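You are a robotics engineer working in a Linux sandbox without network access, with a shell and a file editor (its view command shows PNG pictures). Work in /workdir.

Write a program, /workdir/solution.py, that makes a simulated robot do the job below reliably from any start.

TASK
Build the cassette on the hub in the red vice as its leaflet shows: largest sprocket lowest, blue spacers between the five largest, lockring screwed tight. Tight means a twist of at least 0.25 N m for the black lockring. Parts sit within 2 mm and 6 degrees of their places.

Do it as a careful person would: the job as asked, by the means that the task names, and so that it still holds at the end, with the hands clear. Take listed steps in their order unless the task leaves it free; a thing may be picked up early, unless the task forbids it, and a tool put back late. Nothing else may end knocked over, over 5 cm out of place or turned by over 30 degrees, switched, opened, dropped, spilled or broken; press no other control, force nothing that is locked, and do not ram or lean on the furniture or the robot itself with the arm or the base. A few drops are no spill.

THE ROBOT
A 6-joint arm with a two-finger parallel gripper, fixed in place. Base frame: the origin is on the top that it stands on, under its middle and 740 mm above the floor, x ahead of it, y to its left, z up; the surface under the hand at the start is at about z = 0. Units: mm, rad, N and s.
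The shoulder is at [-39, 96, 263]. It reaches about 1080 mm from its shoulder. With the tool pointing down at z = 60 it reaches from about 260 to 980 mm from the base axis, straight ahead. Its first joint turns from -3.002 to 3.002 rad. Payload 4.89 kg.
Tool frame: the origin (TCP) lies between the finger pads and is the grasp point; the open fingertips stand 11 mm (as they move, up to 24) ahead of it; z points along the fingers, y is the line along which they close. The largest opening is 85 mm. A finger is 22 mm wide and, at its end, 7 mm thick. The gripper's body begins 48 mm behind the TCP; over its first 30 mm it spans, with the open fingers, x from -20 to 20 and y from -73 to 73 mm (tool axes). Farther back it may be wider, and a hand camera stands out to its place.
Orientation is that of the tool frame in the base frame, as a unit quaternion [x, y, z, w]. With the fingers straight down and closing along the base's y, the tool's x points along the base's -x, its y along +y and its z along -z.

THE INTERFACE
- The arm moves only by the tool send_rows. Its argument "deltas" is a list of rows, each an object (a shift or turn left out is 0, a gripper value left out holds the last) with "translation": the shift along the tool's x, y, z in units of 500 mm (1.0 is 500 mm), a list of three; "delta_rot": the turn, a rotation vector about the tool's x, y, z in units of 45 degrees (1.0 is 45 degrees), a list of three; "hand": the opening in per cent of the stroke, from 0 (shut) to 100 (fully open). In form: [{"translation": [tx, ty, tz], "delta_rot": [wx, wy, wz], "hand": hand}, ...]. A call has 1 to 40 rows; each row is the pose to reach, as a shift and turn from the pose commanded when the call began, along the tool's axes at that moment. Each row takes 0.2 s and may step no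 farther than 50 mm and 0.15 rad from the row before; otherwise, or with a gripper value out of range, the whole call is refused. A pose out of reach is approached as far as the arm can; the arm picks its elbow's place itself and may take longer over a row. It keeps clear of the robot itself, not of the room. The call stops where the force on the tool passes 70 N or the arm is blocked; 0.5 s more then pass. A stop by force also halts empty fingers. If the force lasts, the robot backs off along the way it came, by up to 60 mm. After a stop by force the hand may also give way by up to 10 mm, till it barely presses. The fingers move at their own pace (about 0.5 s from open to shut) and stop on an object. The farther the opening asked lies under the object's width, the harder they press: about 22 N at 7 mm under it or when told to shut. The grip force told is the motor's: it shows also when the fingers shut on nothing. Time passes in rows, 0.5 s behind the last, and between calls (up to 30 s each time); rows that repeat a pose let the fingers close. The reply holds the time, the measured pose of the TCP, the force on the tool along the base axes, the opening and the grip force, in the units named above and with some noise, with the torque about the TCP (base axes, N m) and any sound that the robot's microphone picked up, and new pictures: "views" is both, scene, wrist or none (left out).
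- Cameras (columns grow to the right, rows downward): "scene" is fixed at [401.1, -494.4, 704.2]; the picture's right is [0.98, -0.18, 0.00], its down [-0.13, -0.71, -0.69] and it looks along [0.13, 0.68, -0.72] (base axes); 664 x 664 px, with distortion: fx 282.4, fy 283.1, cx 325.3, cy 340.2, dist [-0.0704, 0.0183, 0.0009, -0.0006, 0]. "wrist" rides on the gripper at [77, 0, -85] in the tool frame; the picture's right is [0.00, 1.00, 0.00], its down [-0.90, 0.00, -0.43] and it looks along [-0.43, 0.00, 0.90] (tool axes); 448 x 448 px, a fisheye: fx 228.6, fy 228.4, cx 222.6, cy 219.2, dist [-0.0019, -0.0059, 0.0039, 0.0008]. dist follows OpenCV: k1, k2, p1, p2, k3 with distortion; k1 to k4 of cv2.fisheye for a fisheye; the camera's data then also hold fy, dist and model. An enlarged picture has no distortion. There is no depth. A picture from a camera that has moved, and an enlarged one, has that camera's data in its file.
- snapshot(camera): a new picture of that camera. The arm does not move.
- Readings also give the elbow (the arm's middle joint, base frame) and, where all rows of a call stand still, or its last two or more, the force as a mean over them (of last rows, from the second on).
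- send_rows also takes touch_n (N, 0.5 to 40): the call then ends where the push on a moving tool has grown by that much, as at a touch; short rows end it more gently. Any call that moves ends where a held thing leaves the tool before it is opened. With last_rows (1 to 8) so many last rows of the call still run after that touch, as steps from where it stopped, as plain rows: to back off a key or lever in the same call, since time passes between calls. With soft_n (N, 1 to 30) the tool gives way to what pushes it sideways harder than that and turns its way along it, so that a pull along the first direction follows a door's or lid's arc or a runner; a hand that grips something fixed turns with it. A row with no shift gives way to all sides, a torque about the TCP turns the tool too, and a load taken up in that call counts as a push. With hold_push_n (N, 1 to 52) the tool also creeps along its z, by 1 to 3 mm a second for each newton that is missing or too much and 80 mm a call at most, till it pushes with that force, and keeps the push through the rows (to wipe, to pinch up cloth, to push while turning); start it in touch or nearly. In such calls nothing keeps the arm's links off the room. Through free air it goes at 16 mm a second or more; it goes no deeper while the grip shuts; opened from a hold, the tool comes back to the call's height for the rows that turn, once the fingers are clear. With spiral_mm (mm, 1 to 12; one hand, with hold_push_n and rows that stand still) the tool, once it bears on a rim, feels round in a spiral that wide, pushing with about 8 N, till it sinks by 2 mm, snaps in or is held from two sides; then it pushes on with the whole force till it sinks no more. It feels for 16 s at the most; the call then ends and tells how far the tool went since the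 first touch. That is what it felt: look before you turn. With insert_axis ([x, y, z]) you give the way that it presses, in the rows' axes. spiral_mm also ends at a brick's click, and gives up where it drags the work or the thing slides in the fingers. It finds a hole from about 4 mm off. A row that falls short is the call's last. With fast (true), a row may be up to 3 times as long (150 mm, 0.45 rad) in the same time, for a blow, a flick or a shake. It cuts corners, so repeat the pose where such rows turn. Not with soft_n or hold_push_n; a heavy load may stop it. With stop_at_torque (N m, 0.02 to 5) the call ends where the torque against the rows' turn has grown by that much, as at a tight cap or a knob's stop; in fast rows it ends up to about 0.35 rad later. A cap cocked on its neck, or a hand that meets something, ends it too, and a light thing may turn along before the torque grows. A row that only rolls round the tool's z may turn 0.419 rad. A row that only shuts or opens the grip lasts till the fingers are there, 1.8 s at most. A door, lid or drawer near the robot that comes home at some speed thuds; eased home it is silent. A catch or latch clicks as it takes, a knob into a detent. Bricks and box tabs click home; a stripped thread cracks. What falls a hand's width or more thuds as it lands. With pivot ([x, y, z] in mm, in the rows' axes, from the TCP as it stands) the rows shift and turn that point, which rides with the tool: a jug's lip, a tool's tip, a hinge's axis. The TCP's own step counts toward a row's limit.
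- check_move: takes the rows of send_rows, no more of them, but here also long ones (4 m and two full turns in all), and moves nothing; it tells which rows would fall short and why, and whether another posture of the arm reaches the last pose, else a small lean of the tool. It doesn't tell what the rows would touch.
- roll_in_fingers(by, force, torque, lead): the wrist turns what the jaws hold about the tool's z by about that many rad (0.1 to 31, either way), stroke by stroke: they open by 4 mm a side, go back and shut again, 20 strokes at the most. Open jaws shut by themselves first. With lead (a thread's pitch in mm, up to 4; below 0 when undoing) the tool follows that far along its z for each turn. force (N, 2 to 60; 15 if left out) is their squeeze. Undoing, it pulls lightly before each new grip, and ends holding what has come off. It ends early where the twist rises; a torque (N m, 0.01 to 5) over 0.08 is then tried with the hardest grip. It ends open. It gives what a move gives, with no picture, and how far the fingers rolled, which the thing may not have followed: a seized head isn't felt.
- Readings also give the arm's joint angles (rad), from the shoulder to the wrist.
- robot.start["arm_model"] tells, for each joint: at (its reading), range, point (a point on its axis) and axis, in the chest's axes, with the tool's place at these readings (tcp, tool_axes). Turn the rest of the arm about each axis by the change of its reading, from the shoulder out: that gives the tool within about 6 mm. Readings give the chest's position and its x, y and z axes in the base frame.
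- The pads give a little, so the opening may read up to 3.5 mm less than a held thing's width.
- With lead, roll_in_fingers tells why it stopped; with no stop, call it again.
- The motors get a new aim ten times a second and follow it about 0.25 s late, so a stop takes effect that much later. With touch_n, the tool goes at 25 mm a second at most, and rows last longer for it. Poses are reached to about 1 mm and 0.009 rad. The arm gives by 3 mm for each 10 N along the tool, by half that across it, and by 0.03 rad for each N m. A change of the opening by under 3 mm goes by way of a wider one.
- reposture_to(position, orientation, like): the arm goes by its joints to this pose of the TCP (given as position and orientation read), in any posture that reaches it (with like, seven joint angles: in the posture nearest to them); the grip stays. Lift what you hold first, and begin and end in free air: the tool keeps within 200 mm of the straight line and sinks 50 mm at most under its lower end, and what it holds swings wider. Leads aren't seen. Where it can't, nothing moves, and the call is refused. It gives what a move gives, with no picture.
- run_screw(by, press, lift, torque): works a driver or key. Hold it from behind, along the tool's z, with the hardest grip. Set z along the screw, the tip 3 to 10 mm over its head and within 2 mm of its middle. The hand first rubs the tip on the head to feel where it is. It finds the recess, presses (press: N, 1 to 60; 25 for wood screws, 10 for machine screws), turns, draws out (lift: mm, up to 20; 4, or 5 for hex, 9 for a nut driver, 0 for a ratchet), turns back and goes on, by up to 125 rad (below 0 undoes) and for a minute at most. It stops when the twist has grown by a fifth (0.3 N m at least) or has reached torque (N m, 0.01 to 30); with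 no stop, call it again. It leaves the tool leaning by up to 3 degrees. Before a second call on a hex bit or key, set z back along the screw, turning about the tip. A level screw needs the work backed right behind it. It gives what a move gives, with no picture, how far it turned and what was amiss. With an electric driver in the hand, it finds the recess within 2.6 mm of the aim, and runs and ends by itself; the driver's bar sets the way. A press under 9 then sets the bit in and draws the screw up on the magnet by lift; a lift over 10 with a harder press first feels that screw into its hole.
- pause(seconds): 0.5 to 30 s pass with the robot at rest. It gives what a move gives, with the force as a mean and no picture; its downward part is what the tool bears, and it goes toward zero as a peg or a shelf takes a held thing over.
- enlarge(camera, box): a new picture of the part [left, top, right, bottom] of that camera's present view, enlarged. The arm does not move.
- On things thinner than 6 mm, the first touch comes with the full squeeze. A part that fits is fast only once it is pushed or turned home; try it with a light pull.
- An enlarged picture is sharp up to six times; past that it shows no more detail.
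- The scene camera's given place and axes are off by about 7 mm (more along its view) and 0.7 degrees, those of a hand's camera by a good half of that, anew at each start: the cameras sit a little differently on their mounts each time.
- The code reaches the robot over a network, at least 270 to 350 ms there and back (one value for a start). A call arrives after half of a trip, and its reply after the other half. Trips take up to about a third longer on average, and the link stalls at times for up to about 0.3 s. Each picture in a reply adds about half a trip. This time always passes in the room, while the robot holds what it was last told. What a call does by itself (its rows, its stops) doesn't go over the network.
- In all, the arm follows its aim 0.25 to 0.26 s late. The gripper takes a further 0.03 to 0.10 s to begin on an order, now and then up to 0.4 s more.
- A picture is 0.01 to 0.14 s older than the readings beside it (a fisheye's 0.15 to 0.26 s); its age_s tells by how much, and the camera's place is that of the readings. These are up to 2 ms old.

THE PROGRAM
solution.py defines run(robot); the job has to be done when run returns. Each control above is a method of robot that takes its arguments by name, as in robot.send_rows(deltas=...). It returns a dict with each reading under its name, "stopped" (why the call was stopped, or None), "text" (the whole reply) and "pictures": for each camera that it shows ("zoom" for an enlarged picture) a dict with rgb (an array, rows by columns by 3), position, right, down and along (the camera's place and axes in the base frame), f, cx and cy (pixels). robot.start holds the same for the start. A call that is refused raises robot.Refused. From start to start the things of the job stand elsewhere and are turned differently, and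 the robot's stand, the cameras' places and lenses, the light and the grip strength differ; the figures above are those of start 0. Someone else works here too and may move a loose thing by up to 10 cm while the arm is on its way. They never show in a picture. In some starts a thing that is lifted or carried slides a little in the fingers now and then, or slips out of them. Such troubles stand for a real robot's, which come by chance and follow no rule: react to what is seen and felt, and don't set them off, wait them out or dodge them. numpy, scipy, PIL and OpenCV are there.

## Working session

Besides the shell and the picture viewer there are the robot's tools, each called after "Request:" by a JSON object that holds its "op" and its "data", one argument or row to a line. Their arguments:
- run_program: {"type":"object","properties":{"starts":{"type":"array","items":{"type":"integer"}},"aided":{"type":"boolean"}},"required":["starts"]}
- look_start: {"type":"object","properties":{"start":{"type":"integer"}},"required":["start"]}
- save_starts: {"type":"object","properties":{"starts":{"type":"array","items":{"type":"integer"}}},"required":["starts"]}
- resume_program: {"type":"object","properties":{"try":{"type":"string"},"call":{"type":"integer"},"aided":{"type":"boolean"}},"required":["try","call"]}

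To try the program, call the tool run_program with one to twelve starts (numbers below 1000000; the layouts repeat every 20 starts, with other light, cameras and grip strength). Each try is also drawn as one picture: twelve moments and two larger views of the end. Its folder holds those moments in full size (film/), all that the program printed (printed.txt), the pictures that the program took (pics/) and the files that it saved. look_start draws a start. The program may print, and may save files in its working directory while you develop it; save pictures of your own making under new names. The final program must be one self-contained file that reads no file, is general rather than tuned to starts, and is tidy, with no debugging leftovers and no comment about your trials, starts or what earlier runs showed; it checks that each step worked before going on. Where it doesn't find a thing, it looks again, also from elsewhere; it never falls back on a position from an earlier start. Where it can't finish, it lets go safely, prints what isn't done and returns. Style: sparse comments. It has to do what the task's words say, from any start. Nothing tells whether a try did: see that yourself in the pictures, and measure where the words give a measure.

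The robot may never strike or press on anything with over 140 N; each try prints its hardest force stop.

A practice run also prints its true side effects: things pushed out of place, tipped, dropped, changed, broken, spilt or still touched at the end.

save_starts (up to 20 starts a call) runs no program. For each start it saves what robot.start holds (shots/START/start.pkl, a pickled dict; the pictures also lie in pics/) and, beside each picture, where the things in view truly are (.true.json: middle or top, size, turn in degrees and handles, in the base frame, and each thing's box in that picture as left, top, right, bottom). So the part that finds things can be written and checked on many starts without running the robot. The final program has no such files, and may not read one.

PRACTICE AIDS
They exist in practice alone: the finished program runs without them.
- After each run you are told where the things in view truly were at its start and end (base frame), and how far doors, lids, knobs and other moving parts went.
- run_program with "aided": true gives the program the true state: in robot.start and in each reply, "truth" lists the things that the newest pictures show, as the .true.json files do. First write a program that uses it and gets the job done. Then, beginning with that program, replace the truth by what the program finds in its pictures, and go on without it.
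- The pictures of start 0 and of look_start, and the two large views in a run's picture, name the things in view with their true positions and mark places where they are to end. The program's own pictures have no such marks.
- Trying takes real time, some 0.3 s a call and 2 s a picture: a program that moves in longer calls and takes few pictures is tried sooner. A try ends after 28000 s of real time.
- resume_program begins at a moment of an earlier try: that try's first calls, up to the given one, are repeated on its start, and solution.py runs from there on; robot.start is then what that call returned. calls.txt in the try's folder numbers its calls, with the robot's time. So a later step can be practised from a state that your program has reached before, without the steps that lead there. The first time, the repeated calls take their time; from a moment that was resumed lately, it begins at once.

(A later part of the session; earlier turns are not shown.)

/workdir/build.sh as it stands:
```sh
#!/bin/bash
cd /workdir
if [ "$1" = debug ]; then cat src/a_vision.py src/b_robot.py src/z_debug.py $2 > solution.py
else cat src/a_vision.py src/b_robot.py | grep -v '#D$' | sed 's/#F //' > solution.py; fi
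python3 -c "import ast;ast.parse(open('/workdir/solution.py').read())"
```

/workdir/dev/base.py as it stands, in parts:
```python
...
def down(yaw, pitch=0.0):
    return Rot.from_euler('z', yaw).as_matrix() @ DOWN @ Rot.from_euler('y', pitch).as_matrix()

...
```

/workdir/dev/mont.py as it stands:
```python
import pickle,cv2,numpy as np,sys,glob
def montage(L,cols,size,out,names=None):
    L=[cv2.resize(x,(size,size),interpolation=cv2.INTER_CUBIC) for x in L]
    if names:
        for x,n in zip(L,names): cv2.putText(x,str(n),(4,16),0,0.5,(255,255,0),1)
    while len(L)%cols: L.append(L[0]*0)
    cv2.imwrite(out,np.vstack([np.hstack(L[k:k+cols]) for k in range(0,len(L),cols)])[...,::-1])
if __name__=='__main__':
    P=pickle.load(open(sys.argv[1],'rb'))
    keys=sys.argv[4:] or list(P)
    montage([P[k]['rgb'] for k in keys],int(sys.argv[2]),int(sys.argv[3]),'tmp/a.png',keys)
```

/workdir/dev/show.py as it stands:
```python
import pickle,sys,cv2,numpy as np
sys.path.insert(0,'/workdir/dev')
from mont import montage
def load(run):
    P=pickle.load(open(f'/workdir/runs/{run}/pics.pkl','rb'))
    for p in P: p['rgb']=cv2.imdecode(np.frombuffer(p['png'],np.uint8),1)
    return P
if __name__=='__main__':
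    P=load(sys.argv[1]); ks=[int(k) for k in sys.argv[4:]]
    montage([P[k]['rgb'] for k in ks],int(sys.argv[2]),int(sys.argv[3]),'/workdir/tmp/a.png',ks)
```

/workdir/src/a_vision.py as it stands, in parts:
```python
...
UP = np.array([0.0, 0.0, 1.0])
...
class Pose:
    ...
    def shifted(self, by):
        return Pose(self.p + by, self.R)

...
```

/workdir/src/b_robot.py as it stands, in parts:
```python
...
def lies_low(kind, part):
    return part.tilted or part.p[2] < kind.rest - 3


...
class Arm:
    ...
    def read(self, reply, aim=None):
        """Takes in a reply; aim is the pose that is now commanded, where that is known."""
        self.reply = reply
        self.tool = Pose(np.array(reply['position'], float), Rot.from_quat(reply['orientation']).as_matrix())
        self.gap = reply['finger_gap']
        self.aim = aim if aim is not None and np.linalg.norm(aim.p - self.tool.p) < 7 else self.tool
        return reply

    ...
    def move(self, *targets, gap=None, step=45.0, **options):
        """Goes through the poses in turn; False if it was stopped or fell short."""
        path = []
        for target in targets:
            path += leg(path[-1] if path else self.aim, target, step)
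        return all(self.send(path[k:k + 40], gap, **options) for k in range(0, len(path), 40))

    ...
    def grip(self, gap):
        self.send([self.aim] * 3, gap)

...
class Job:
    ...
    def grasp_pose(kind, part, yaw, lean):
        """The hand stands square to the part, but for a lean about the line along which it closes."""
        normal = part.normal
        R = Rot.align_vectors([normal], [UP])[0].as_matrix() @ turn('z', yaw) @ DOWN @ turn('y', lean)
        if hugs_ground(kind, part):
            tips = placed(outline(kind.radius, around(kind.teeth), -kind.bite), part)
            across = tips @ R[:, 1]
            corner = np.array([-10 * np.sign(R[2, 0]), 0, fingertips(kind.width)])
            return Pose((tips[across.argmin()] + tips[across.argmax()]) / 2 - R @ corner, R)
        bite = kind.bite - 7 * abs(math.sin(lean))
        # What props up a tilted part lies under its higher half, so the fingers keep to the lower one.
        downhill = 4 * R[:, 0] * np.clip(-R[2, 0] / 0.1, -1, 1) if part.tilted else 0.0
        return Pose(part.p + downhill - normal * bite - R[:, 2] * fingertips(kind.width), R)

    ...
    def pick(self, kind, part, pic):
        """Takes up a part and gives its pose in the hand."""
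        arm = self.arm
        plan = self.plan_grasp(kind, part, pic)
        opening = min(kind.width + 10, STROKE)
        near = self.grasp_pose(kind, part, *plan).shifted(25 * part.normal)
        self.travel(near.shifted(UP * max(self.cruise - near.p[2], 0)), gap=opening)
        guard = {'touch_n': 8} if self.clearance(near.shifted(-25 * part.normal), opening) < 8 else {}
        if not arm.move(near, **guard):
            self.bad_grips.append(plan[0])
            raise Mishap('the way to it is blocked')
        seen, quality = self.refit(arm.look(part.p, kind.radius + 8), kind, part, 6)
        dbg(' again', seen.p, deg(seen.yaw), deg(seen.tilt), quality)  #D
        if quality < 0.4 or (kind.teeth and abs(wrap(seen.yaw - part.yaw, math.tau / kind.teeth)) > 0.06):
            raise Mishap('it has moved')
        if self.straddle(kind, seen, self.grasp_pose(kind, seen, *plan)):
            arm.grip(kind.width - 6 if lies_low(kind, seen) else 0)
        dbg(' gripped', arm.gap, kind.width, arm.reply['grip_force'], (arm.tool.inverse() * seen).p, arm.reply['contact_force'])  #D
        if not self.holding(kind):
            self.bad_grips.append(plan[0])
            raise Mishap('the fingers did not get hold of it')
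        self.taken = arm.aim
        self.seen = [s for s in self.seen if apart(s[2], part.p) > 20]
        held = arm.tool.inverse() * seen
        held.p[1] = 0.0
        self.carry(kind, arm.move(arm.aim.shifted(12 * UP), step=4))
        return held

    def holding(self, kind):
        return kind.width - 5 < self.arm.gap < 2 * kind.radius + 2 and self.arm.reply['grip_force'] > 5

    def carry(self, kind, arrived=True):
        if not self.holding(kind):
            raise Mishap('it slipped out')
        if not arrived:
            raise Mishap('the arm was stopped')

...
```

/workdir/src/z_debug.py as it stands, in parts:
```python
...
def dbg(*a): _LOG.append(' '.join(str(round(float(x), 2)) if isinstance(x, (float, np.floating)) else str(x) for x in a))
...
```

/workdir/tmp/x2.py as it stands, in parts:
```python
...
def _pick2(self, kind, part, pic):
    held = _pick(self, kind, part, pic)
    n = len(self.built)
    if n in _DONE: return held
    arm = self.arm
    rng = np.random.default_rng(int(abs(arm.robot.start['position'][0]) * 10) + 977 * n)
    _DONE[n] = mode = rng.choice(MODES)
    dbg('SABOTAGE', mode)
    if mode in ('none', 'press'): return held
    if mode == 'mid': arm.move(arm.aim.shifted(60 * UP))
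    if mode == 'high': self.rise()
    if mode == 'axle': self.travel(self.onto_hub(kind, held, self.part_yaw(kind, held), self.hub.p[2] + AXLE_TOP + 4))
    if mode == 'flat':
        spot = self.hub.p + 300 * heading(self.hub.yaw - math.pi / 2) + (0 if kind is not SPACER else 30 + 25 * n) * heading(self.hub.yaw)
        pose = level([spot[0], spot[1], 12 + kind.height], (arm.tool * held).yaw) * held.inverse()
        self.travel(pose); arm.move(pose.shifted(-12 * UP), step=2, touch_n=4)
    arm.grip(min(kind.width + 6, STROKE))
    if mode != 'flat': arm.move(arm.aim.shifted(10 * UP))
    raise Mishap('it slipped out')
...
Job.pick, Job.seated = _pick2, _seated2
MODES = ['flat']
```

Request:
{"op": "run_program", "data": {
  "starts": [121,134,138]
}}

```text
start 121: the program ran to its end; ended at 1191 s after 576 calls; force stops 0; side effects: none; picture: runs/028_start121/film.png
truly, at the start (base frame, mm): eighteen-tooth sprocket middle [204.0, 382.0, 15.0], turned 44.0 degrees; sprocket spacer middle [371.0, 753.0, 15.0], turned 46.0 degrees; seventeen-tooth sprocket middle [131.0, 458.0, 15.0], turned 44.0 degrees; sprocket spacer middle [534.0, 713.0, 15.0], turned 46.0 degrees; sixteen-tooth sprocket middle [61.0, 532.0, 15.0], turned 44.0 degrees; sprocket spacer middle [480.0, 765.0, 15.0], turned 46.0 degrees; fifteen-tooth sprocket middle [276.0, 450.0, 15.0], turned 44.0 degrees; sprocket spacer middle [426.0, 817.0, 15.0], turned 46.0 degrees; fourteen-tooth sprocket middle [204.0, 527.0, 15.0], turned 44.0 degrees; thirteen-tooth sprocket middle [133.0, 601.0, 16.0], turned 44.0 degrees; twelve-tooth sprocket middle [468.0, 659.0, 16.0], turned 46.0 degrees; black lockring middle [273.0, 748.0, 7.0], turned 42.0 degrees; sprocket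 rest middle [168.0, 492.0, 7.0], turned 44.0 degrees; leaflet middle [123.0, 869.0, 133.0], turned 48.0 degrees; ball ring middle [-49.0, 444.0, 8.0], turned 45.0 degrees; gear ring middle [15.0, 380.0, 15.0], turned 45.0 degrees
truly, at the end (base frame, mm): eighteen-tooth sprocket middle [277.0, 642.0, 119.0], turned 45.0 degrees; seventeen-tooth sprocket middle [277.0, 642.0, 124.0], turned 44.0 degrees; sixteen-tooth sprocket middle [277.0, 642.0, 129.0], turned 45.0 degrees; fifteen-tooth sprocket middle [277.0, 642.0, 134.0], turned 45.0 degrees; fourteen-tooth sprocket middle [277.0, 642.0, 139.0], turned 45.0 degrees; thirteen-tooth sprocket middle [277.0, 642.0, 142.0], turned 44.0 degrees; twelve-tooth sprocket middle [277.0, 642.0, 147.0], turned 45.0 degrees; black lockring middle [277.0, 642.0, 150.0], turned -60.0 degrees; sprocket rest middle [168.0, 492.0, 7.0], turned 44.0 degrees; spacer rest middle [450.0, 735.0, 7.0], turned 46.0 degrees; leaflet middle [123.0, 869.0, 133.0], turned 48.0 degrees; valve core box middle [574.0, 819.0, 12.0], turned 40.0 degrees; gear ring middle [15.0, 380.0, 15.0], turned 45.0 degrees; ball ring middle [-49.0, 444.0, 8.0], turned 45.0 degrees; planet cage middle [79.0, 316.0, 14.0], turned 45.0 degrees; puncture kit middle [648.0, 751.0, 11.0], turned 131.0 degrees
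Trying the 18-tooth sprocket again: it slipped out.
Trying the spacer again: it slipped out.
Trying the 17-tooth sprocket again: it slipped out.
Trying the 17-tooth sprocket again: it has shifted in the fingers.
Trying the spacer again: it slipped out.
Trying the 16-tooth sprocket again: it slipped out.
Trying the 16-tooth sprocket again: the fingers did not get hold of it.
Trying the 16-tooth sprocket again: the fingers did not get hold of it.
Trying the 16-tooth sprocket again: the fingers did not get hold of it.
Trying the spacer again: it slipped out.
Trying the 15-tooth sprocket again: it slipped out.
Trying the spacer again: it slipped out.
Trying the 14-tooth sprocket again: it slipped out.
Trying the 13-tooth sprocket again: it slipped out.
Trying the 12-tooth sprocket again: it slipped out.
Trying the lockring again: it slipped out.
The cassette is built and its lockring is tight.

start 134: the program ran to its end; ended at 1850 s after 810 calls; force stops 0; side effects: none; picture: runs/028_start134/film.png
truly, at the start (base frame, mm): eighteen-tooth sprocket middle [355.0, 153.0, 15.0], turned -6.0 degrees; sprocket spacer middle [706.0, 296.0, 16.0], turned -21.0 degrees; seventeen-tooth sprocket middle [366.0, 258.0, 15.0], turned -6.0 degrees; sprocket spacer middle [734.0, 131.0, 16.0], turned -21.0 degrees; sixteen-tooth sprocket middle [376.0, 360.0, 15.0], turned -6.0 degrees; sprocket spacer middle [761.0, 201.0, 16.0], turned -21.0 degrees; fifteen-tooth sprocket middle [455.0, 144.0, 15.0], turned -6.0 degrees; sprocket spacer middle [787.0, 271.0, 16.0], turned -21.0 degrees; fourteen-tooth sprocket middle [465.0, 248.0, 15.0], turned -6.0 degrees; thirteen-tooth sprocket middle [475.0, 351.0, 16.0], turned -6.0 degrees; twelve-tooth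 sprocket middle [658.0, 170.0, 16.0], turned -21.0 degrees; black lockring middle [623.0, 394.0, 7.0], turned -112.0 degrees; sprocket rest middle [416.0, 253.0, 7.0], turned -6.0 degrees; spacer rest middle [721.0, 216.0, 7.0], turned -21.0 degrees; leaflet middle [615.0, 548.0, 133.0], turned 1.0 degrees
truly, at the end (base frame, mm): eighteen-tooth sprocket middle [599.0, 259.0, 119.0], turned 0.0 degrees; seventeen-tooth sprocket middle [599.0, 258.0, 124.0], turned 0.0 degrees; sixteen-tooth sprocket middle [598.0, 258.0, 129.0], turned -2.0 degrees; fifteen-tooth sprocket middle [599.0, 258.0, 134.0], turned 0.0 degrees; fourteen-tooth sprocket middle [599.0, 258.0, 139.0], turned 0.0 degrees; thirteen-tooth sprocket middle [599.0, 258.0, 142.0], turned -1.0 degrees; twelve-tooth sprocket middle [599.0, 258.0, 147.0], turned 0.0 degrees; black lockring middle [599.0, 258.0, 150.0], turned -49.0 degrees; spacer rest middle [721.0, 216.0, 7.0], turned -21.0 degrees; sprocket rest middle [416.0, 253.0, 7.0], turned -6.0 degrees; leaflet middle [615.0, 548.0, 133.0], turned 1.0 degrees; valve core box middle [934.0, 173.0, 12.0], turned -5.0 degrees; gear ring middle [229.0, 258.0, 15.0], turned 0.0 degrees; ball ring middle [229.0, 348.0, 8.0], turned 0.0 degrees; planet cage middle [229.0, 168.0, 14.0], turned 0.0 degrees; puncture kit middle [939.0, 73.0, 11.0], turned 86.0 degrees
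Trying the 18-tooth sprocket again: it slipped out.
Trying the 18-tooth sprocket again: it has shifted in the fingers.
Trying the spacer again: it slipped out.
Trying the 17-tooth sprocket again: it slipped out.
Trying the 17-tooth sprocket again: the fingers did not get hold of it.
Trying the 17-tooth sprocket again: the fingers did not get hold of it.
Trying the spacer again: it slipped out.
Trying the 16-tooth sprocket again: it slipped out.
Trying the 16-tooth sprocket again: it has moved.
Trying the 16-tooth sprocket again: the fingers did not get hold of it.
Trying the 16-tooth sprocket again: it slipped out.
Trying the 16-tooth sprocket again: it slipped out.
Trying the 16-tooth sprocket again: the fingers did not get hold of it.
Trying the spacer again: it slipped out.
Trying the 15-tooth sprocket again: it slipped out.
Trying the 15-tooth sprocket again: it slipped out.
Trying the 15-tooth sprocket again: it has shifted in the fingers.
Trying the spacer again: it slipped out.
Trying the spacer again: it slipped out.
Trying the spacer again: it slipped out.
Trying the spacer again: it has shifted in the fingers.
Trying the 14-tooth sprocket again: it slipped out.
Trying the 13-tooth sprocket again: it slipped out.
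Trying the 12-tooth sprocket again: it slipped out.
Trying the lockring again: it slipped out.
Trying the lockring again: it slipped out.
The cassette is built and its lockring is tight.

start 138: the program ran to its end; ended at 1165 s after 531 calls; force stops 0; side effects: none; picture: runs/028_start138/film.png
truly, at the start (base frame, mm): eighteen-tooth sprocket middle [371.0, 122.0, 15.0], turned 15.0 degrees; sprocket spacer middle [650.0, 197.0, 15.0], turned -8.0 degrees; seventeen-tooth sprocket middle [344.0, 223.0, 15.0], turned 15.0 degrees; sprocket spacer middle [715.0, 42.0, 15.0], turned -8.0 degrees; sixteen-tooth sprocket middle [318.0, 323.0, 15.0], turned 15.0 degrees; sprocket spacer middle [725.0, 116.0, 15.0], turned -8.0 degrees; fifteen-tooth sprocket middle [467.0, 147.0, 15.0], turned 15.0 degrees; sprocket spacer middle [735.0, 191.0, 15.0], turned -8.0 degrees; fourteen-tooth sprocket middle [441.0, 249.0, 15.0], turned 15.0 degrees; thirteen-tooth sprocket middle [414.0, 348.0, 16.0], turned 15.0 degrees; twelve-tooth sprocket middle [632.0, 63.0, 16.0], turned -8.0 degrees; black lockring middle [692.0, 307.0, 7.0], turned -32.0 degrees
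truly, at the end (base frame, mm): eighteen-tooth sprocket middle [550.0, 258.0, 119.0], turned 0.0 degrees; seventeen-tooth sprocket middle [550.0, 258.0, 124.0], turned 0.0 degrees; sixteen-tooth sprocket middle [550.0, 258.0, 129.0], turned 0.0 degrees; fifteen-tooth sprocket middle [550.0, 258.0, 134.0], turned 0.0 degrees; fourteen-tooth sprocket middle [550.0, 258.0, 139.0], turned 0.0 degrees; thirteen-tooth sprocket middle [550.0, 258.0, 142.0], turned 0.0 degrees; twelve-tooth sprocket middle [550.0, 258.0, 147.0], turned 0.0 degrees; black lockring middle [550.0, 258.0, 150.0], turned -125.0 degrees; sprocket rest middle [392.0, 236.0, 7.0], turned 15.0 degrees; spacer rest middle [683.0, 122.0, 7.0], turned -8.0 degrees; leaflet middle [550.0, 526.0, 133.0], turned -1.0 degrees; valve core box middle [885.0, 173.0, 12.0], turned -5.0 degrees; gear ring middle [180.0, 258.0, 15.0], turned 0.0 degrees; ball ring middle [180.0, 348.0, 8.0], turned 0.0 degrees; planet cage middle [180.0, 168.0, 14.0], turned 0.0 degrees; puncture kit middle [890.0, 73.0, 11.0], turned 86.0 degrees
Trying the 18-tooth sprocket again: it slipped out.
Trying the spacer again: it slipped out.
Trying the 17-tooth sprocket again: it slipped out.
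Trying the spacer again: it slipped out.
Trying the 16-tooth sprocket again: it slipped out.
Trying the 16-tooth sprocket again: the fingers did not get hold of it.
Trying the spacer again: it slipped out.
Trying the 15-tooth sprocket again: it slipped out.
Trying the spacer again: it slipped out.
Trying the 14-tooth sprocket again: it slipped out.
Trying the 13-tooth sprocket again: it slipped out.
Trying the 12-tooth sprocket again: it slipped out.
Trying the lockring again: it slipped out.
The cassette is built and its lockring is tight.
```

```bash
cd /workdir && cat > dev/low.sh <<'E'
#!/bin/bash
cd /workdir
for d in runs/$1_*; do echo "## $d"; awk '/^==/{k=$2} /inspect/{i=$0} /plan/{l=$3} /again/{split($0,x,/[][]/); split(x[2],c," "); z=c[3]; low=(z<12 && k!="lockring")} /down \[/{split($0,y,/[][]/); w=y[2]} /gripped/&&low{printf "\n%s z%s lean %s down[%s] gap %.1f F%s", substr(k,1,2),z,l,w,$2-$3,$4} /in hand/&&low{split($0,u,/[][]/); n=split(u[5],v," "); printf " (t%s q%s)", v[2], v[5]} /felt/&&low{printf " felt"} /pressed/&&low{printf " P"} /MISHAP/&&low{printf " <%s %s %s>",$3,$4,$5}' $d/log.txt | sed 's/  */ /g'; echo; done
E
chmod +x dev/low.sh; dev/low.sh 028
```

```text
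## runs/028_start121

18 z2.38 lean -0.3 down[-0.69 -0.62 -3.88] gap -0.9 F17.4 (t0.2 q0.9) (t0.1 q0.94)
17 z2.43 lean -0.3 down[-1.03 0.32 -4.11] gap -1.0 F18.1 (t0.3 q0.88) (t0.3 q0.91)
17 z2.3 lean -0.3 down[-0.9 0.18 -4.38] gap -1.0 F18.0 (t0.2 q0.88) (t0.1 q0.9)
sp z3.94 lean 0 down[ 0.51 0.11 -3.02] gap -0.8 F21.1 <slipped out >
16 z2.31 lean -0.3 down[-1.37 -0.37 -4.09] gap -5.0 F1.0 <fingers did not>
16 z2.53 lean -0.3 down[-1.4 -0.51 -3.85] gap -5.9 F4.5 <fingers did not>
16 z2.18 lean -0.3 down[-0.61 -0.56 -4.25] gap -6.0 F5.6 <fingers did not>
16 z2.23 lean -0.3 down[-1.14 0.15 -4.35] gap -0.5 F22.3 (t0.4 q0.9) (t0.1 q0.93)
sp z3.98 lean 0 down[-0.41 -0.01 -2.98] gap -0.8 F21.7 <slipped out >
15 z2.37 lean -0.3 down[-0.93 0.18 -4.35] gap -0.5 F21.5 (t0.2 q0.92) (t0.2 q0.92)
sp z4.29 lean 0 down[ 0.05 -0.2 -2.77] gap -1.0 F21.2 <slipped out >
sp z4.22 lean 0 down[ 0.11 -0.35 -3.14] gap -1.0 F21.3 (t1.9 q0.53) (t1.5 q0.59)
14 z2.54 lean -0.3 down[-0.51 0.15 -4.37] gap -0.4 F21.7 (t0.3 q0.9) (t0.3 q0.93)
13 z5.89 lean 0 down[ 0.15 0.6 -0.89] gap 0.5 F28.3 (t0.7 q0.77) (t0.3 q0.93)
12 z5.55 lean 0 down[ 0.18 0.77 -0.04] gap 0.2 F22.1 (t0.2 q0.8) (t0.0 q0.94)
## runs/028_start134

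18 z1.94 lean -0.3 down[-0.94 0.57 -4.47] gap -0.5 F10.0 (t0.2 q0.92) (t0.2 q0.95)
18 z1.79 lean -0.3 down[-1.55 -0.18 -4.44] gap -0.7 F11.1 (t0.2 q0.93) (t0.2 q0.94)
17 z1.98 lean -0.3 down[-0.9 -0.15 -4.62] gap -4.0 F4.2 <fingers did not>
17 z2.1 lean -0.3 down[-1.61 -0.22 -4.16] gap -3.7 F4.1 <fingers did not>
17 z2.21 lean -0.3 down[-0.67 -0.1 -4.23] gap -0.7 F11.2 (t0.3 q0.93) (t0.2 q0.93)
sp z3.61 lean 0 down[ 0.04 -1.19 -3.55] gap -0.1 F13.2 <slipped out > <has moved >
16 z1.93 lean -0.3 down[-1.42 -0.3 -4.68] gap -5.8 F0.0 <fingers did not>
16 z2.01 lean -0.3 down[-1.54 -0.04 -4.35] gap -0.4 F11.3 <slipped out >
16 z2.35 lean -0.3 down[-1.3 -0.44 -4.28] gap -2.8 F5.5 <slipped out >
16 z2.15 lean -0.3 down[-1.41 0.22 -4.14] gap -4.7 F2.8 <fingers did not>
16 z2.14 lean -0.3 down[-0.71 0.42 -4.48] gap -0.4 F10.7 (t0.3 q0.91) (t0.3 q0.93)
sp z3.88 lean 0 down[-0.64 -0.23 -3.18] gap -0.2 F12.9 <slipped out >
15 z2.26 lean -0.3 down[-0.83 0.05 -4.5 ] gap -0.6 F10.7 (t0.8 q0.92) (t0.1 q0.94) felt <slipped out [pic>
sp z3.56 lean 0 down[ 0.01 -0.38 -3.6 ] gap -1.7 F11.0 <slipped out >
sp z3.64 lean 0 down[ 0.08 -0.34 -3.52] gap -1.4 F10.8 <slipped out [pic>
sp z3.65 lean 0 down[ 0.77 0.92 -3.5 ] gap -1.5 F9.3 <slipped out >
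sp z3.65 lean 0 down[ 0.52 -1. -3.51] gap 0.7 F13.8 (t1.3 q0.64) (t1.2 q0.6)
sp z3.71 lean 0 down[ 0.65 0.14 -3.25] gap 0.6 F13.7 (t1.5 q0.62) (t1.1 q0.61)
14 z2.36 lean -0.3 down[-1.29 0.24 -4.22] gap -0.5 F11.0 (t0.2 q0.91) (t0.2 q0.94)
13 z5.46 lean 0 down[-0.51 0.27 -1.22] gap 0.5 F13.2 (t0.2 q0.87) (t0.1 q0.94)
12 z5.61 lean 0 down[-0.47 0. -0.08] gap 0.4 F13.6 (t0.1 q0.84) (t0.2 q0.96)
## runs/028_start138

18 z2. lean -0.3 down[-1.97 -0.36 -3.78] gap -0.7 F14.0 (t0.3 q0.96) (t0.2 q0.95)
17 z2.14 lean -0.3 down[-1.58 0.38 -4.02] gap -0.4 F14.2 (t1.1 q0.92) (t0.2 q0.93)
16 z2.21 lean -0.3 down[-1.72 0.56 -4.09] gap -4.4 F2.6 <fingers did not>
16 z2.28 lean -0.3 down[-0.66 -0.26 -4.24] gap -0.9 F14.9 (t0.2 q0.92) (t0.2 q0.94)
sp z5.25 lean 0 down[ 0.36 0.07 -3.25] gap -0.9 F16.6 <slipped out >
sp z4.02 lean 0 down[-0.09 0.39 -3.14] gap 0.1 F19.8 (t1.5 q0.57) (t1.0 q0.6)
15 z2.15 lean -0.3 down[-1.69 -0.25 -4.24] gap -0.4 F18.6 (t0.8 q0.93) (t0.1 q0.96)
sp z4.21 lean 0 down[-0.29 0.33 -2.85] gap -0.9 F17.8 <slipped out >
sp z3.9 lean 0 down[ 0.01 -0.71 -3.05] gap 0.5 F22.1 (t1.4 q0.58) (t0.4 q0.63)
14 z2.64 lean -0.3 down[-2. 0.34 -4.12] gap -0.3 F18.0 (t0.2 q0.93) (t0.0 q0.94)
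13 z5.4 lean 0 down[ 0.41 0.73 -1.58] gap 0.2 F20.5 (t0.4 q0.88) (t0.1 q0.96)
12 z5.55 lean 0 down[ 0.01 0.18 -0.34] gap 0.7 F21.4 (t0.3 q0.89) (t0.3 q0.97)
```

```bash
cd /workdir && grep -h -B9 "MISHAP it has shifted" runs/028_start121/log.txt runs/028_start134/log.txt | cut -c1-135 | grep -v "stopped\|plan\|inspect" | head -50; grep -h -B7 "MISHAP it has moved" runs/028_start134/log.txt | cut -c1-150
```

```text
 in hand [ 6.19 -0.13 16.23] moved [-0.15 -0.13  0.32] tilt 0.3 dyaw 0.1 0.88 68.9 [pic 42]
 in hand [ 6.19 -0.09 16.13] moved [-0.    0.04 -0.1 ] tilt 0.3 dyaw 0.0 0.91 68.9
 off [ 0.56 -0.84  4.96] -0.1 0.3
 lowered: top -1.54 lowest 22.86 xy [0.58 0.75] [-0.4, -0.3, -1.3]
 felt: top -2.46 lowest 21.94 xy [0.83 0.89] [0.2, 0.7, 1.2]
 in hand [ 6.43  0.05 16.53] moved [0.24 0.14 0.41] tilt 1.8 dyaw -1.7 0.18 68.9
MISHAP it has shifted in the fingers
--
 off [0.19 0.26 3.96] 0.1 0.2
 lowered: top -3.8 lowest 25.6 xy [0.43 0.04] [0.7, -0.3, 0.7]
 felt: top -4.82 lowest 24.58 xy [ 2.8  -0.16] [0.8, -1.2, 1.2]
 pushed: lowest 24.48
 in hand [11.36 -0.53 11.46] moved [ 1.66 -0.42 -2.44] tilt 4.9 dyaw -39.5 0.32 73.5
MISHAP it has shifted in the fingers
--
 in hand [ 3.76 -0.18 10.28] moved [-0.03  0.    0.04] tilt 0.1 dyaw -0.0 0.94 62.2
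 off [-0.46 -0.62  4.46] 0.2 0.1
 lowered: top -1.61 lowest 9.67 xy [1.21 0.71] [0.2, -0.4, -0.1]
 felt: top -8.68 lowest 2.6 xy [2.43 0.94] [0.0, -0.9, -0.4]
 pushed: lowest 1.5
 in hand [5.02 0.04 8.12] moved [ 1.26  0.22 -2.16] tilt 2.2 dyaw 0.2 0.21 61.5
MISHAP it has shifted in the fingers [pic 122]
--
 in hand [-0.96 -0.13 19.86] moved [-0.23 -0.13  1.01] tilt 1.3 dyaw -0.7 0.64 42.3 [pic 154]
 in hand [-0.69 -0.09 19.24] moved [ 0.27  0.05 -0.62] tilt 1.2 dyaw -0.2 0.6 42.3
 off [-0.4  -0.27  6.86] -0.5 1.2
 lowered: top -5.88 lowest 6.67 xy [0.36 0.32] [-0.1, 0.6, -0.3]
 felt: top -13.18 lowest -0.63 xy [4.49 2.07] [0.1, -0.2, 1.1]
 in hand [-4.72 -1.82 22.54] moved [-4.03 -1.73  3.3 ] tilt 6.7 dyaw 3.6 0.28 41.6
MISHAP it has shifted in the fingers
== 16-tooth sprocket call 244 t 458.7 [pic 62]
 inspect 16-tooth sprocket [456.22 143.61   2.02] 18.2 23.7 0.41 [pic 63] [pic 64]
seen [('16', [(595, -34), (456, 141)]), ('sp', [(696, -35), (706, 295)]), ('15', [(455, 143), (463, 246)]), ('14', [(465, 247), (474, 353)]), ('13', [
seen [('16', [(595, -34), (456, 141)]), ('sp', [(701, -36), (707, 295)]), ('15', [(455, 143), (464, 247)]), ('14', [(465, 247), (474, 353)]), ('13', [
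 inspect 16-tooth sprocket [597.35 -42.42   3.3 ] -5.6 0.2 1.0
 plan 5.7 -0.3 rails None merit 3.96 clear 100.0 [pic 68]
 again [597.35 -42.42   3.3 ] -5.6 0.2 0.0
MISHAP it has moved
```

```bash
cd /workdir && python3 dev/show.py 028_start134 3 300 67 68 69; grep -n "send_rows\|enlarge\|check" runs/028_start134/calls.txt | sed -n 250,262p | cut -c1-160; python3 - <<'E'
import sys; sys.path.insert(0,'dev')
from show import load
P=load('028_start134')
for k in (67,68,69): print(P[k]['tool'][0].round(1),P[k]['tool'][1].round(2).tolist(),P[k]['call'])
E
```

```text
250:250 482.3 s send_rows
251:251 482.7 s enlarge
252:252 488.4 s enlarge
253:253 497.8 s send_rows
254:254 498.1 s enlarge
255:255 499.0 s check_move
256:256 500.6 s send_rows
257:257 502.3 s send_rows
258:258 502.7 s enlarge
259:259 504.9 s send_rows
260:260 506.5 s send_rows
261:261 506.9 s enlarge
262:262 511.1 s send_rows
[592.7 -34.7 206. ] [[-1.0, 0.06, -0.0], [0.06, 1.0, 0.01], [0.0, 0.01, -1.0]] 254
[599.8 -44.1  40.9] [[-0.95, -0.09, 0.3], [-0.09, 1.0, 0.03], [-0.3, 0.0, -0.95]] 258
[593.6 -34.7 206. ] [[-1.0, 0.06, 0.0], [0.06, 1.0, -0.0], [-0.0, -0.0, -1.0]] 261
```

View /workdir/tmp/a.png

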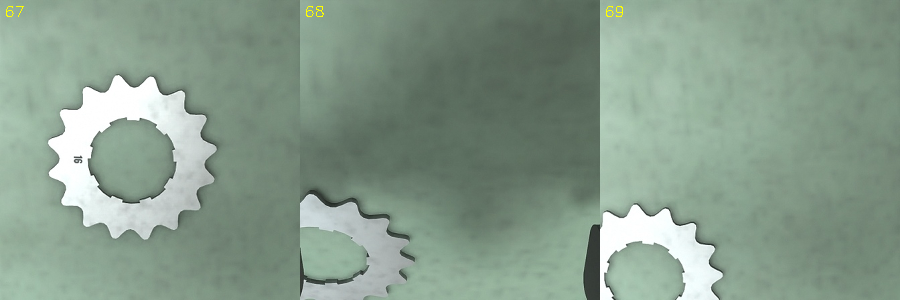

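```bash
cd /workdir && python3 - <<'E'
p='src/b_robot.py'; s=open(p).read()
def rep(a,b):
    global s
    assert s.count(a)==1,(s.count(a),a)
    s=s.replace(a,b)
rep("[-10 * np.sign(R[2, 0]), 0,","[-9 * np.sign(R[2, 0]), 0,")
rep('''        self.carry(kind, arm.move(arm.aim.shifted(12 * UP), step=4))
''','''        self.carry(kind, arm.move(arm.aim.shifted(12 * UP), step=4))
        if lies_low(kind, seen):
            arm.grip(0)
            dbg(' shut', arm.gap - kind.width, arm.reply['grip_force'])  #D
            self.carry(kind)
''')
open(p,'w').write(s)
p='tmp/x2.py'; s=open(p).read()
rep("mode = rng.choice(MODES)","mode = 'flat' if kind.height < 3 and arm.robot.start['position'][0] * 10 % 2 < 9 and n % 4 == 0 else rng.choice(MODES)")
rep("MODES = ['flat']","MODES = ['flat', 'mid', 'high', 'high', 'axle', 'none', 'none']")
open(p,'w').write(s)
E
sed -i 's|/felt/&&low|/ shut /{printf " S%s/%s",$2,$3} /felt/\&\&low|' dev/low.sh
./build.sh debug tmp/x2.py
```

```text
(no output)
```

Request:
{"op": "run_program", "data": {
  "starts": [121,123,126,134]
}}

```text
start 121: the program ran to its end; ended at 927 s after 455 calls; force stops 0; side effects: none; picture: runs/029_start121/film.png
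truly, at the start (base frame, mm): eighteen-tooth sprocket middle [204.0, 382.0, 15.0], turned 44.0 degrees; sprocket spacer middle [371.0, 753.0, 15.0], turned 46.0 degrees; seventeen-tooth sprocket middle [131.0, 458.0, 15.0], turned 44.0 degrees; sprocket spacer middle [534.0, 713.0, 15.0], turned 46.0 degrees; sixteen-tooth sprocket middle [61.0, 532.0, 15.0], turned 44.0 degrees; sprocket spacer middle [480.0, 765.0, 15.0], turned 46.0 degrees; fifteen-tooth sprocket middle [276.0, 450.0, 15.0], turned 44.0 degrees; sprocket spacer middle [426.0, 817.0, 15.0], turned 46.0 degrees; fourteen-tooth sprocket middle [204.0, 527.0, 15.0], turned 44.0 degrees; thirteen-tooth sprocket middle [133.0, 601.0, 16.0], turned 44.0 degrees; twelve-tooth sprocket middle [468.0, 659.0, 16.0], turned 46.0 degrees; black lockring middle [273.0, 748.0, 7.0], turned 42.0 degrees; sprocket rest middle [168.0, 492.0, 7.0], turned 44.0 degrees; leaflet middle [123.0, 869.0, 133.0], turned 48.0 degrees; ball ring middle [-49.0, 444.0, 8.0], turned 45.0 degrees; gear ring middle [15.0, 380.0, 15.0], turned 45.0 degrees
truly, at the end (base frame, mm): eighteen-tooth sprocket middle [277.0, 642.0, 119.0], turned 45.0 degrees; seventeen-tooth sprocket middle [277.0, 641.0, 124.0], turned 45.0 degrees; sixteen-tooth sprocket middle [277.0, 642.0, 129.0], turned 46.0 degrees; fifteen-tooth sprocket middle [277.0, 641.0, 134.0], turned 45.0 degrees; fourteen-tooth sprocket middle [276.0, 642.0, 139.0], turned 44.0 degrees; thirteen-tooth sprocket middle [276.0, 642.0, 142.0], turned 44.0 degrees; twelve-tooth sprocket middle [277.0, 641.0, 147.0], turned 45.0 degrees; black lockring middle [277.0, 642.0, 150.0], turned 175.0 degrees; sprocket rest middle [168.0, 492.0, 7.0], turned 44.0 degrees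; spacer rest middle [450.0, 735.0, 7.0], turned 46.0 degrees; leaflet middle [123.0, 869.0, 133.0], turned 48.0 degrees; valve core box middle [574.0, 819.0, 12.0], turned 40.0 degrees; gear ring middle [15.0, 380.0, 15.0], turned 45.0 degrees; ball ring middle [-49.0, 444.0, 8.0], turned 45.0 degrees; planet cage middle [79.0, 316.0, 14.0], turned 45.0 degrees; puncture kit middle [648.0, 751.0, 11.0], turned 131.0 degrees
Trying the 18-tooth sprocket again: it slipped out.
Trying the 17-tooth sprocket again: it slipped out.
Trying the spacer again: it slipped out.
Trying the 16-tooth sprocket again: it slipped out.
Trying the 16-tooth sprocket again: the fingers did not get hold of it.
Trying the 16-tooth sprocket again: the fingers did not get hold of it.
Trying the 15-tooth sprocket again: it slipped out.
Trying the spacer again: it slipped out.
Trying the 14-tooth sprocket again: it slipped out.
Trying the 12-tooth sprocket again: it slipped out.
Trying the lockring again: it slipped out.
The cassette is built and its lockring is tight.

start 123: the program ran to its end; ended at 973 s after 325 calls; force stops 0; side effects: none; picture: runs/029_start123/film.png
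truly, at the start (base frame, mm): eighteen-tooth sprocket middle [380.0, 107.0, 15.0], turned -1.0 degrees; sprocket spacer middle [742.0, 321.0, 16.0], turned 8.0 degrees; seventeen-tooth sprocket middle [381.0, 212.0, 15.0], turned -1.0 degrees; sprocket spacer middle [847.0, 190.0, 16.0], turned 8.0 degrees; sixteen-tooth sprocket middle [383.0, 315.0, 15.0], turned -1.0 degrees; sprocket spacer middle [836.0, 264.0, 16.0], turned 8.0 degrees; fifteen-tooth sprocket middle [480.0, 106.0, 15.0], turned -1.0 degrees; sprocket spacer middle [825.0, 338.0, 16.0], turned 8.0 degrees; fourteen-tooth sprocket middle [481.0, 211.0, 15.0], turned -1.0 degrees; thirteen-tooth sprocket middle [483.0, 314.0, 16.0], turned -1.0 degrees; twelve-tooth sprocket middle [761.0, 187.0, 16.0], turned 8.0 degrees; black lockring middle [659.0, 393.0, 7.0], turned 27.0 degrees; leaflet middle [471.0, 570.0, 133.0], turned 0.0 degrees; sprocket rest middle [431.0, 211.0, 7.0], turned -1.0 degrees; gear ring middle [230.0, 308.0, 15.0], turned 0.0 degrees; ball ring middle [230.0, 398.0, 8.0], turned 0.0 degrees
truly, at the end (base frame, mm): eighteen-tooth sprocket middle [600.0, 308.0, 119.0], turned 1.0 degrees; sprocket spacer middle [742.0, 321.0, 16.0], turned 8.0 degrees; seventeen-tooth sprocket middle [518.0, 318.0, 14.0], turned 163.0 degrees; sprocket spacer middle [838.0, 190.0, 16.0], turned 16.0 degrees; sixteen-tooth sprocket middle [383.0, 315.0, 15.0], turned -1.0 degrees; sprocket spacer middle [600.0, 308.0, 122.0], turned -42.0 degrees; fifteen-tooth sprocket middle [480.0, 106.0, 15.0], turned -1.0 degrees; sprocket spacer middle [825.0, 338.0, 16.0], turned 8.0 degrees; fourteen-tooth sprocket middle [481.0, 211.0, 15.0], turned -1.0 degrees; thirteen-tooth sprocket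 middle [482.0, 314.0, 16.0], turned -1.0 degrees; twelve-tooth sprocket middle [762.0, 187.0, 16.0], turned 8.0 degrees; black lockring middle [659.0, 393.0, 7.0], turned 27.0 degrees; sprocket rest middle [431.0, 211.0, 7.0], turned -1.0 degrees; spacer rest middle [794.0, 258.0, 7.0], turned 8.0 degrees; leaflet middle [471.0, 570.0, 133.0], turned 0.0 degrees; valve core box middle [935.0, 223.0, 12.0], turned -5.0 degrees
Trying the 18-tooth sprocket again: it slipped out.
Trying the spacer again: it slipped out.
Trying the 17-tooth sprocket again: it slipped out.
Trying the 17-tooth sprocket again: the fingers did not get hold of it.
Trying the 17-tooth sprocket again: the fingers did not get hold of it.
Trying the 17-tooth sprocket again: the way to it is blocked.
Trying the 17-tooth sprocket again: the way to it is blocked.
Trying the 17-tooth sprocket again: the fingers did not get hold of it.
Trying the 17-tooth sprocket again: the way to it is blocked.
Trying the 17-tooth sprocket again: the way to it is blocked.
Stopped: the 17-tooth sprocket could not be fitted. Not fitted: 17-tooth sprocket, spacer, 16-tooth sprocket, spacer, 15-tooth sprocket, spacer, 14-tooth sprocket, 13-tooth sprocket, 12-tooth sprocket, lockring

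start 126: the program ran to its end; ended at 514 s after 249 calls; force stops 0; side effects: none; picture: runs/029_start126/film.png
truly, at the start (base frame, mm): eighteen-tooth sprocket middle [472.0, 91.0, 15.0], turned 13.0 degrees; sprocket spacer middle [674.0, 180.0, 15.0], turned 17.0 degrees; seventeen-tooth sprocket middle [449.0, 194.0, 15.0], turned 13.0 degrees; sprocket spacer middle [798.0, 67.0, 15.0], turned 17.0 degrees; sixteen-tooth sprocket middle [427.0, 294.0, 15.0], turned 13.0 degrees; sprocket spacer middle [776.0, 139.0, 15.0], turned 17.0 degrees; fifteen-tooth sprocket middle [569.0, 113.0, 15.0], turned 13.0 degrees; sprocket spacer middle [754.0, 210.0, 15.0], turned 17.0 degrees; fourteen-tooth sprocket middle [547.0, 215.0, 15.0], turned 13.0 degrees; thirteen-tooth sprocket middle [524.0, 316.0, 16.0], turned 13.0 degrees; twelve-tooth sprocket middle [714.0, 51.0, 16.0], turned 17.0 degrees; black lockring middle [791.0, 313.0, 7.0], turned -19.0 degrees; ball ring middle [280.0, 348.0, 8.0], turned 0.0 degrees; gear ring middle [280.0, 258.0, 15.0], turned 0.0 degrees
truly, at the end (base frame, mm): eighteen-tooth sprocket middle [650.0, 258.0, 119.0], turned 0.0 degrees; sprocket spacer middle [674.0, 180.0, 15.0], turned 17.0 degrees; seventeen-tooth sprocket middle [677.0, -75.0, 1.0], turned 40.0 degrees; sprocket spacer middle [714.0, -29.0, 2.0], turned 26.0 degrees; sixteen-tooth sprocket middle [427.0, 294.0, 15.0], turned 13.0 degrees; fifteen-tooth sprocket middle [569.0, 113.0, 15.0], turned 13.0 degrees; sprocket spacer middle [754.0, 210.0, 15.0], turned 17.0 degrees; fourteen-tooth sprocket middle [547.0, 215.0, 15.0], turned 13.0 degrees; thirteen-tooth sprocket middle [524.0, 316.0, 16.0], turned 13.0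 degrees; twelve-tooth sprocket middle [714.0, 51.0, 16.0], turned 17.0 degrees; black lockring middle [791.0, 313.0, 7.0], turned -19.0 degrees; spacer rest middle [736.0, 126.0, 7.0], turned 17.0 degrees; chain box middle [980.0, -52.0, 14.0], turned 93.0 degrees; sprocket rest middle [498.0, 205.0, 7.0], turned 13.0 degrees; puncture kit middle [990.0, 73.0, 11.0], turned 86.0 degrees; inner tube box middle [1070.0, -42.0, 21.0], turned 88.0 degrees
Trying the 18-tooth sprocket again: it slipped out.
Trying the spacer again: it slipped out.
Trying the 17-tooth sprocket again: it slipped out.
Trying the 17-tooth sprocket again: the fingers did not get hold of it.
Trying the 17-tooth sprocket again: it slipped out.
Trying the 17-tooth sprocket again: the fingers did not get hold of it.
Trying the 17-tooth sprocket again: it slipped out.
Trying the 17-tooth sprocket again: it slipped out.
Trying the 17-tooth sprocket again: the fingers did not get hold of it.
Trying the 17-tooth sprocket again: it slipped out.
Stopped: the 17-tooth sprocket could not be fitted. Not fitted: 17-tooth sprocket, spacer, 16-tooth sprocket, spacer, 15-tooth sprocket, spacer, 14-tooth sprocket, 13-tooth sprocket, 12-tooth sprocket, lockring

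start 134: the program ran to its end; ended at 1534 s after 666 calls; force stops 0; side effects: none; picture: runs/029_start134/film.png
truly, at the start (base frame, mm): eighteen-tooth sprocket middle [355.0, 153.0, 15.0], turned -6.0 degrees; sprocket spacer middle [706.0, 296.0, 16.0], turned -21.0 degrees; seventeen-tooth sprocket middle [366.0, 258.0, 15.0], turned -6.0 degrees; sprocket spacer middle [734.0, 131.0, 16.0], turned -21.0 degrees; sixteen-tooth sprocket middle [376.0, 360.0, 15.0], turned -6.0 degrees; sprocket spacer middle [761.0, 201.0, 16.0], turned -21.0 degrees; fifteen-tooth sprocket middle [455.0, 144.0, 15.0], turned -6.0 degrees; sprocket spacer middle [787.0, 271.0, 16.0], turned -21.0 degrees; fourteen-tooth sprocket middle [465.0, 248.0, 15.0], turned -6.0 degrees; thirteen-tooth sprocket middle [475.0, 351.0, 16.0], turned -6.0 degrees; twelve-tooth sprocket middle [658.0, 170.0, 16.0], turned -21.0 degrees; black lockring middle [623.0, 394.0, 7.0], turned -112.0 degrees; sprocket rest middle [416.0, 253.0, 7.0], turned -6.0 degrees; spacer rest middle [721.0, 216.0, 7.0], turned -21.0 degrees; leaflet middle [615.0, 548.0, 133.0], turned 1.0 degrees
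truly, at the end (base frame, mm): eighteen-tooth sprocket middle [599.0, 258.0, 119.0], turned 0.0 degrees; seventeen-tooth sprocket middle [599.0, 258.0, 124.0], turned -1.0 degrees; sixteen-tooth sprocket middle [599.0, 258.0, 129.0], turned 0.0 degrees; fifteen-tooth sprocket middle [599.0, 258.0, 134.0], turned 0.0 degrees; fourteen-tooth sprocket middle [599.0, 258.0, 139.0], turned 0.0 degrees; thirteen-tooth sprocket middle [598.0, 258.0, 142.0], turned 0.0 degrees; twelve-tooth sprocket middle [599.0, 258.0, 147.0], turned 0.0 degrees; black lockring middle [599.0, 258.0, 150.0], turned 129.0 degrees; spacer rest middle [719.0, 215.0, 7.0], turned -21.0 degrees; sprocket rest middle [416.0, 253.0, 7.0], turned -6.0 degrees; leaflet middle [615.0, 548.0, 133.0], turned 1.0 degrees; valve core box middle [934.0, 173.0, 12.0], turned -5.0 degrees; gear ring middle [229.0, 258.0, 15.0], turned 0.0 degrees; ball ring middle [229.0, 348.0, 8.0], turned 0.0 degrees; planet cage middle [229.0, 168.0, 14.0], turned 0.0 degrees; puncture kit middle [939.0, 73.0, 11.0], turned 86.0 degrees
Trying the 18-tooth sprocket again: it slipped out.
Trying the 18-tooth sprocket again: it slipped out.
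Trying the spacer again: it slipped out.
Trying the 17-tooth sprocket again: it slipped out.
Trying the spacer again: it slipped out.
Trying the 16-tooth sprocket again: it slipped out.
Trying the 16-tooth sprocket again: the fingers did not get hold of it.
Trying the 16-tooth sprocket again: it has moved.
Trying the 16-tooth sprocket again: the fingers did not get hold of it.
Trying the spacer again: it slipped out.
Trying the spacer again: it slipped out.
Trying the 14-tooth sprocket again: it slipped out.
Trying the 13-tooth sprocket again: it slipped out.
Trying the 12-tooth sprocket again: it slipped out.
Trying the 12-tooth sprocket again: it slipped out.
Trying the 12-tooth sprocket again: the fingers did not get hold of it.
Trying the 12-tooth sprocket again: the fingers did not get hold of it.
Trying the 12-tooth sprocket again: the fingers did not get hold of it.
Trying the 12-tooth sprocket again: the fingers did not get hold of it.
Trying the lockring again: it slipped out.
The cassette is built and its lockring is tight.
```

```bash
cd /workdir && dev/low.sh 029; grep -A400 "SABOTAGE" runs/029_start123/log.txt | grep -E "== 17|inspect|plan|down|gripped|MISHAP|stopped" | tail -42 | cut -c1-150
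```

```text
## runs/029_start121

18 z2.19 lean -0.3 down[-1.14 -0.41 -4.15] gap -0.7 F18.0 S-0.69/35.8 (t0.2 q0.91) (t0.2 q0.93) S-0.7/37.0
16 z2.16 lean -0.3 down[-1.47 0.09 -4.43] gap -6.5 F4.6 <fingers did not>
16 z2.01 lean -0.3 down[-0.9 0.28 -4.96] gap -5.0 F2.4 <fingers did not>
16 z2.07 lean -0.3 down[-1.18 -0.52 -4.61] gap -0.8 F21.6 S-0.81/36.6 (t0.5 q0.9) (t0.1 q0.94)
15 z2.36 lean -0.3 down[-0.66 -0.93 -4.55] gap -0.6 F21.8 S-0.61/35.5 (t0.3 q0.9) (t0.1 q0.91)
14 z2.17 lean -0.3 down[-1.2 -0.72 -5.17] gap -0.5 F21.6 S-0.49/35.9 (t0.3 q0.93) (t0.2 q0.93) S-0.13/35.8
## runs/029_start123

18 z2.25 lean -0.3 down[-1.69 0.77 -4.12] gap -0.7 F14.9 S-0.69/30.1 (t0.1 q0.92) (t0.2 q0.94)
## runs/029_start126

18 z2.12 lean -0.3 down[-1.99 -0.09 -3.85] gap -0.9 F15.9 S-0.89/38.3 (t0.1 q0.92) (t0.1 q0.94)
17 z2.15 lean -0.3 down[-1.03 -0.33 -4.6 ] gap -4.7 F3.6 <fingers did not>
17 z2.3 lean -0.3 down[-1.44 0.33 -4.53] gap -1.2 F15.4 S-69.7/30.3 <slipped out >
17 z2.16 lean -0.3 down[-1.07 0.73 -4.47] gap -4.8 F3.8 <fingers did not>
17 z2.17 lean -0.3 down[-2.04 1.38 -4.06] gap -1.1 F15.7 S-1.1/37.5 <slipped out >
17 z2. lean -0.3 down[-0.64 -0.93 -4.67] gap -1.2 F16.1 S-1.2/37.5 <slipped out >
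17 z1.96 lean -0.3 down[-1.96 -0.85 -4.41] gap -5.1 F2.2 <fingers did not>
17 z2.04 lean -0.3 down[-1.14 -0.79 -4.47] gap -1.1 F16.0 S-69.9/31.4 <slipped out >
## runs/029_start134

18 z2.1 lean -0.3 down[-1.57 -0.04 -4.42] gap -1.0 F9.4 S-0.99/22.0 (t0.3 q0.93) (t0.2 q0.94) <slipped out [pic> S0.31/23.0 S-1.56/22.1
16 z2.27 lean -0.3 down[-1.55 -0.09 -4.5 ] gap -4.2 F3.6 <fingers did not> <has moved >
16 z2.35 lean -0.3 down[-0.53 0.56 -4.62] gap -4.7 F2.1 <fingers did not>
16 z2.07 lean -0.3 down[-2.18 -0.74 -4.09] gap -0.8 F11.2 S-0.81/22.1 (t0.2 q0.94) (t0.2 q0.94)
sp z8.08 lean 0 down[-0.06 0.62 -2.41] gap 0.4 F13.6 S0.44/22.6 <slipped out >
sp z4.27 lean 0 down[-0.25 -0.09 -2.89] gap 0.2 F13.6 S0.24/22.5 <slipped out [pic>
14 z2.34 lean -0.3 down[-0.74 -0.18 -4.83] gap -0.3 F10.9 S-0.29/22.8 (t0.2 q0.93) (t0.2 q0.95)
12 z10.43 lean -0.35 down[-1.24 -0.71 -2.82] gap -3.0 F5.2 <slipped out [pic>
12 z10.33 lean -0.35 down[-0.04 -0.58 -4.24] gap -4.4 F2.0 <fingers did not>
12 z10.5 lean -0.35 down[-1.41 -0.61 -2.75] gap -3.9 F4.1 <fingers did not>
12 z10.57 lean -0.35 down[-1. 1.25 -4.36] gap -4.7 F1.4 <fingers did not>
12 z10.54 lean -0.35 down[-1.33 -0.33 -2.68] gap -4.0 F4.4 <fingers did not>
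12 z10.49 lean 0.35 down[-0.57 0.06 -0.84] gap 0.3 F13.6 S0.27/22.2 (t0.2 q0.87) (t0.0 q0.93)
   stopped: stopped in row 4: the force on the tool changed by as much a [527.2 314.7  69.1] [-0.8, -0.1, 0.2]
MISHAP the way to it is blocked [pic 80]
 inspect 17-tooth sprocket [599.4  305.34 128.07] -189.6 6.1 0.38 [pic 81]
 inspect 17-tooth sprocket [601.32 306.34 128.08] -266.1 5.1 0.4 [pic 82]
 inspect 17-tooth sprocket [602.37 306.57 120.76] -83.5 2.9 0.39 [pic 83]
== 17-tooth sprocket call 232 t 631.5 [pic 84]
 inspect 17-tooth sprocket [383.59 315.84   1.9 ] 83.7 25.2 0.41 [pic 85] [pic 86]
 inspect 17-tooth sprocket [517.54 316.84  17.05] -154.1 21.1 0.58 [pic 90]
 inspect 17-tooth sprocket [382.91 315.65   1.93] 83.4 26.0 0.42 [pic 91] [pic 92]
 inspect 17-tooth sprocket [381.54 315.38   2.91] -208.9 23.8 0.42 [pic 96]
 inspect 17-tooth sprocket [518.24 317.5   16.71] -193.7 22.7 0.98
 plan -29.6 -0.35 rails None merit -169.14 clear -11.58 [pic 97]
   stopped: stopped in row 4: the force on the tool changed by as much a [522.5 322.2  39.6] [-0.1, -0.5, 0.9]
   stopped: stopped in row 4: the force on the tool changed by as much a [521.8 321.8  38.7] [0.3, 0.3, 1.9]
 down [ -4.63  -0.   -12.41] False
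 gripped 76.2 69.9 0.0 [ 3.52 -0.29 24.91] [-1.3, 0.0, 0.4]
MISHAP the fingers did not get hold of it [pic 98]
 inspect 17-tooth sprocket [599.24 307.04 127.28] -86.0 5.0 0.4 [pic 99]
 inspect 17-tooth sprocket [601.58 305.96 128.43] -117.2 5.8 0.42 [pic 100]
 inspect 17-tooth sprocket [602.75 307.04 125.44] -188.3 6.8 0.41 [pic 101]
== 17-tooth sprocket call 269 t 760.2 [pic 102]
 inspect 17-tooth sprocket [382.86 315.57   2.6 ] 83.5 25.0 0.4 [pic 103] [pic 104]
 inspect 17-tooth sprocket [382.78 315.55   2.7 ] -208.9 22.7 0.42 [pic 108]
 inspect 17-tooth sprocket [517.98 317.1   16.76] -193.8 22.8 0.93
 plan 2.1 -0.35 rails None merit -176.04 clear -15.98
   stopped: stopped in row 4: the force on the tool changed by as much a [527.7 318.2  67.4] [-0.8, -0.2, 0.0]
MISHAP the way to it is blocked [pic 109]
 inspect 17-tooth sprocket [599.48 306.15 128.25] -62.9 5.6 0.35 [pic 110]
 inspect 17-tooth sprocket [602.24 307.05 129.46] -91.9 6.1 0.37 [pic 111]
 inspect 17-tooth sprocket [602.56 307.64 121.97] -83.6 1.9 0.4 [pic 112]
== 17-tooth sprocket call 292 t 846.8 [pic 113]
 inspect 17-tooth sprocket [383.07 315.48   1.68] 83.4 24.9 0.39 [pic 114] [pic 115]
 inspect 17-tooth sprocket [382.81 315.4    2.24] -40.2 23.8 0.4 [pic 119]
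 inspect 17-tooth sprocket [517.73 316.97  17.11] -154.2 21.1 0.57 [pic 120] [pic 121]
 inspect 17-tooth sprocket [381.17 315.7    2.04] -209.3 26.5 0.43 [pic 125]
 inspect 17-tooth sprocket [518.24 317.4   16.69] -193.7 22.7 0.96
 plan 33.9 -0.35 rails None merit -190.31 clear -15.01
   stopped: stopped in row 4: the force on the tool changed by as much a [526.9 315.   68.7] [-1.1, 1.5, 0.9]
MISHAP the way to it is blocked [pic 126]
 inspect 17-tooth sprocket [599.21 305.65 128.82] -83.3 6.0 0.35 [pic 127]
 inspect 17-tooth sprocket [601.66 306.11 128.48] -74.6 5.7 0.39 [pic 128]
 inspect 17-tooth sprocket [602.55 306.54 124.41] -188.1 5.7 0.39 [pic 129]
```

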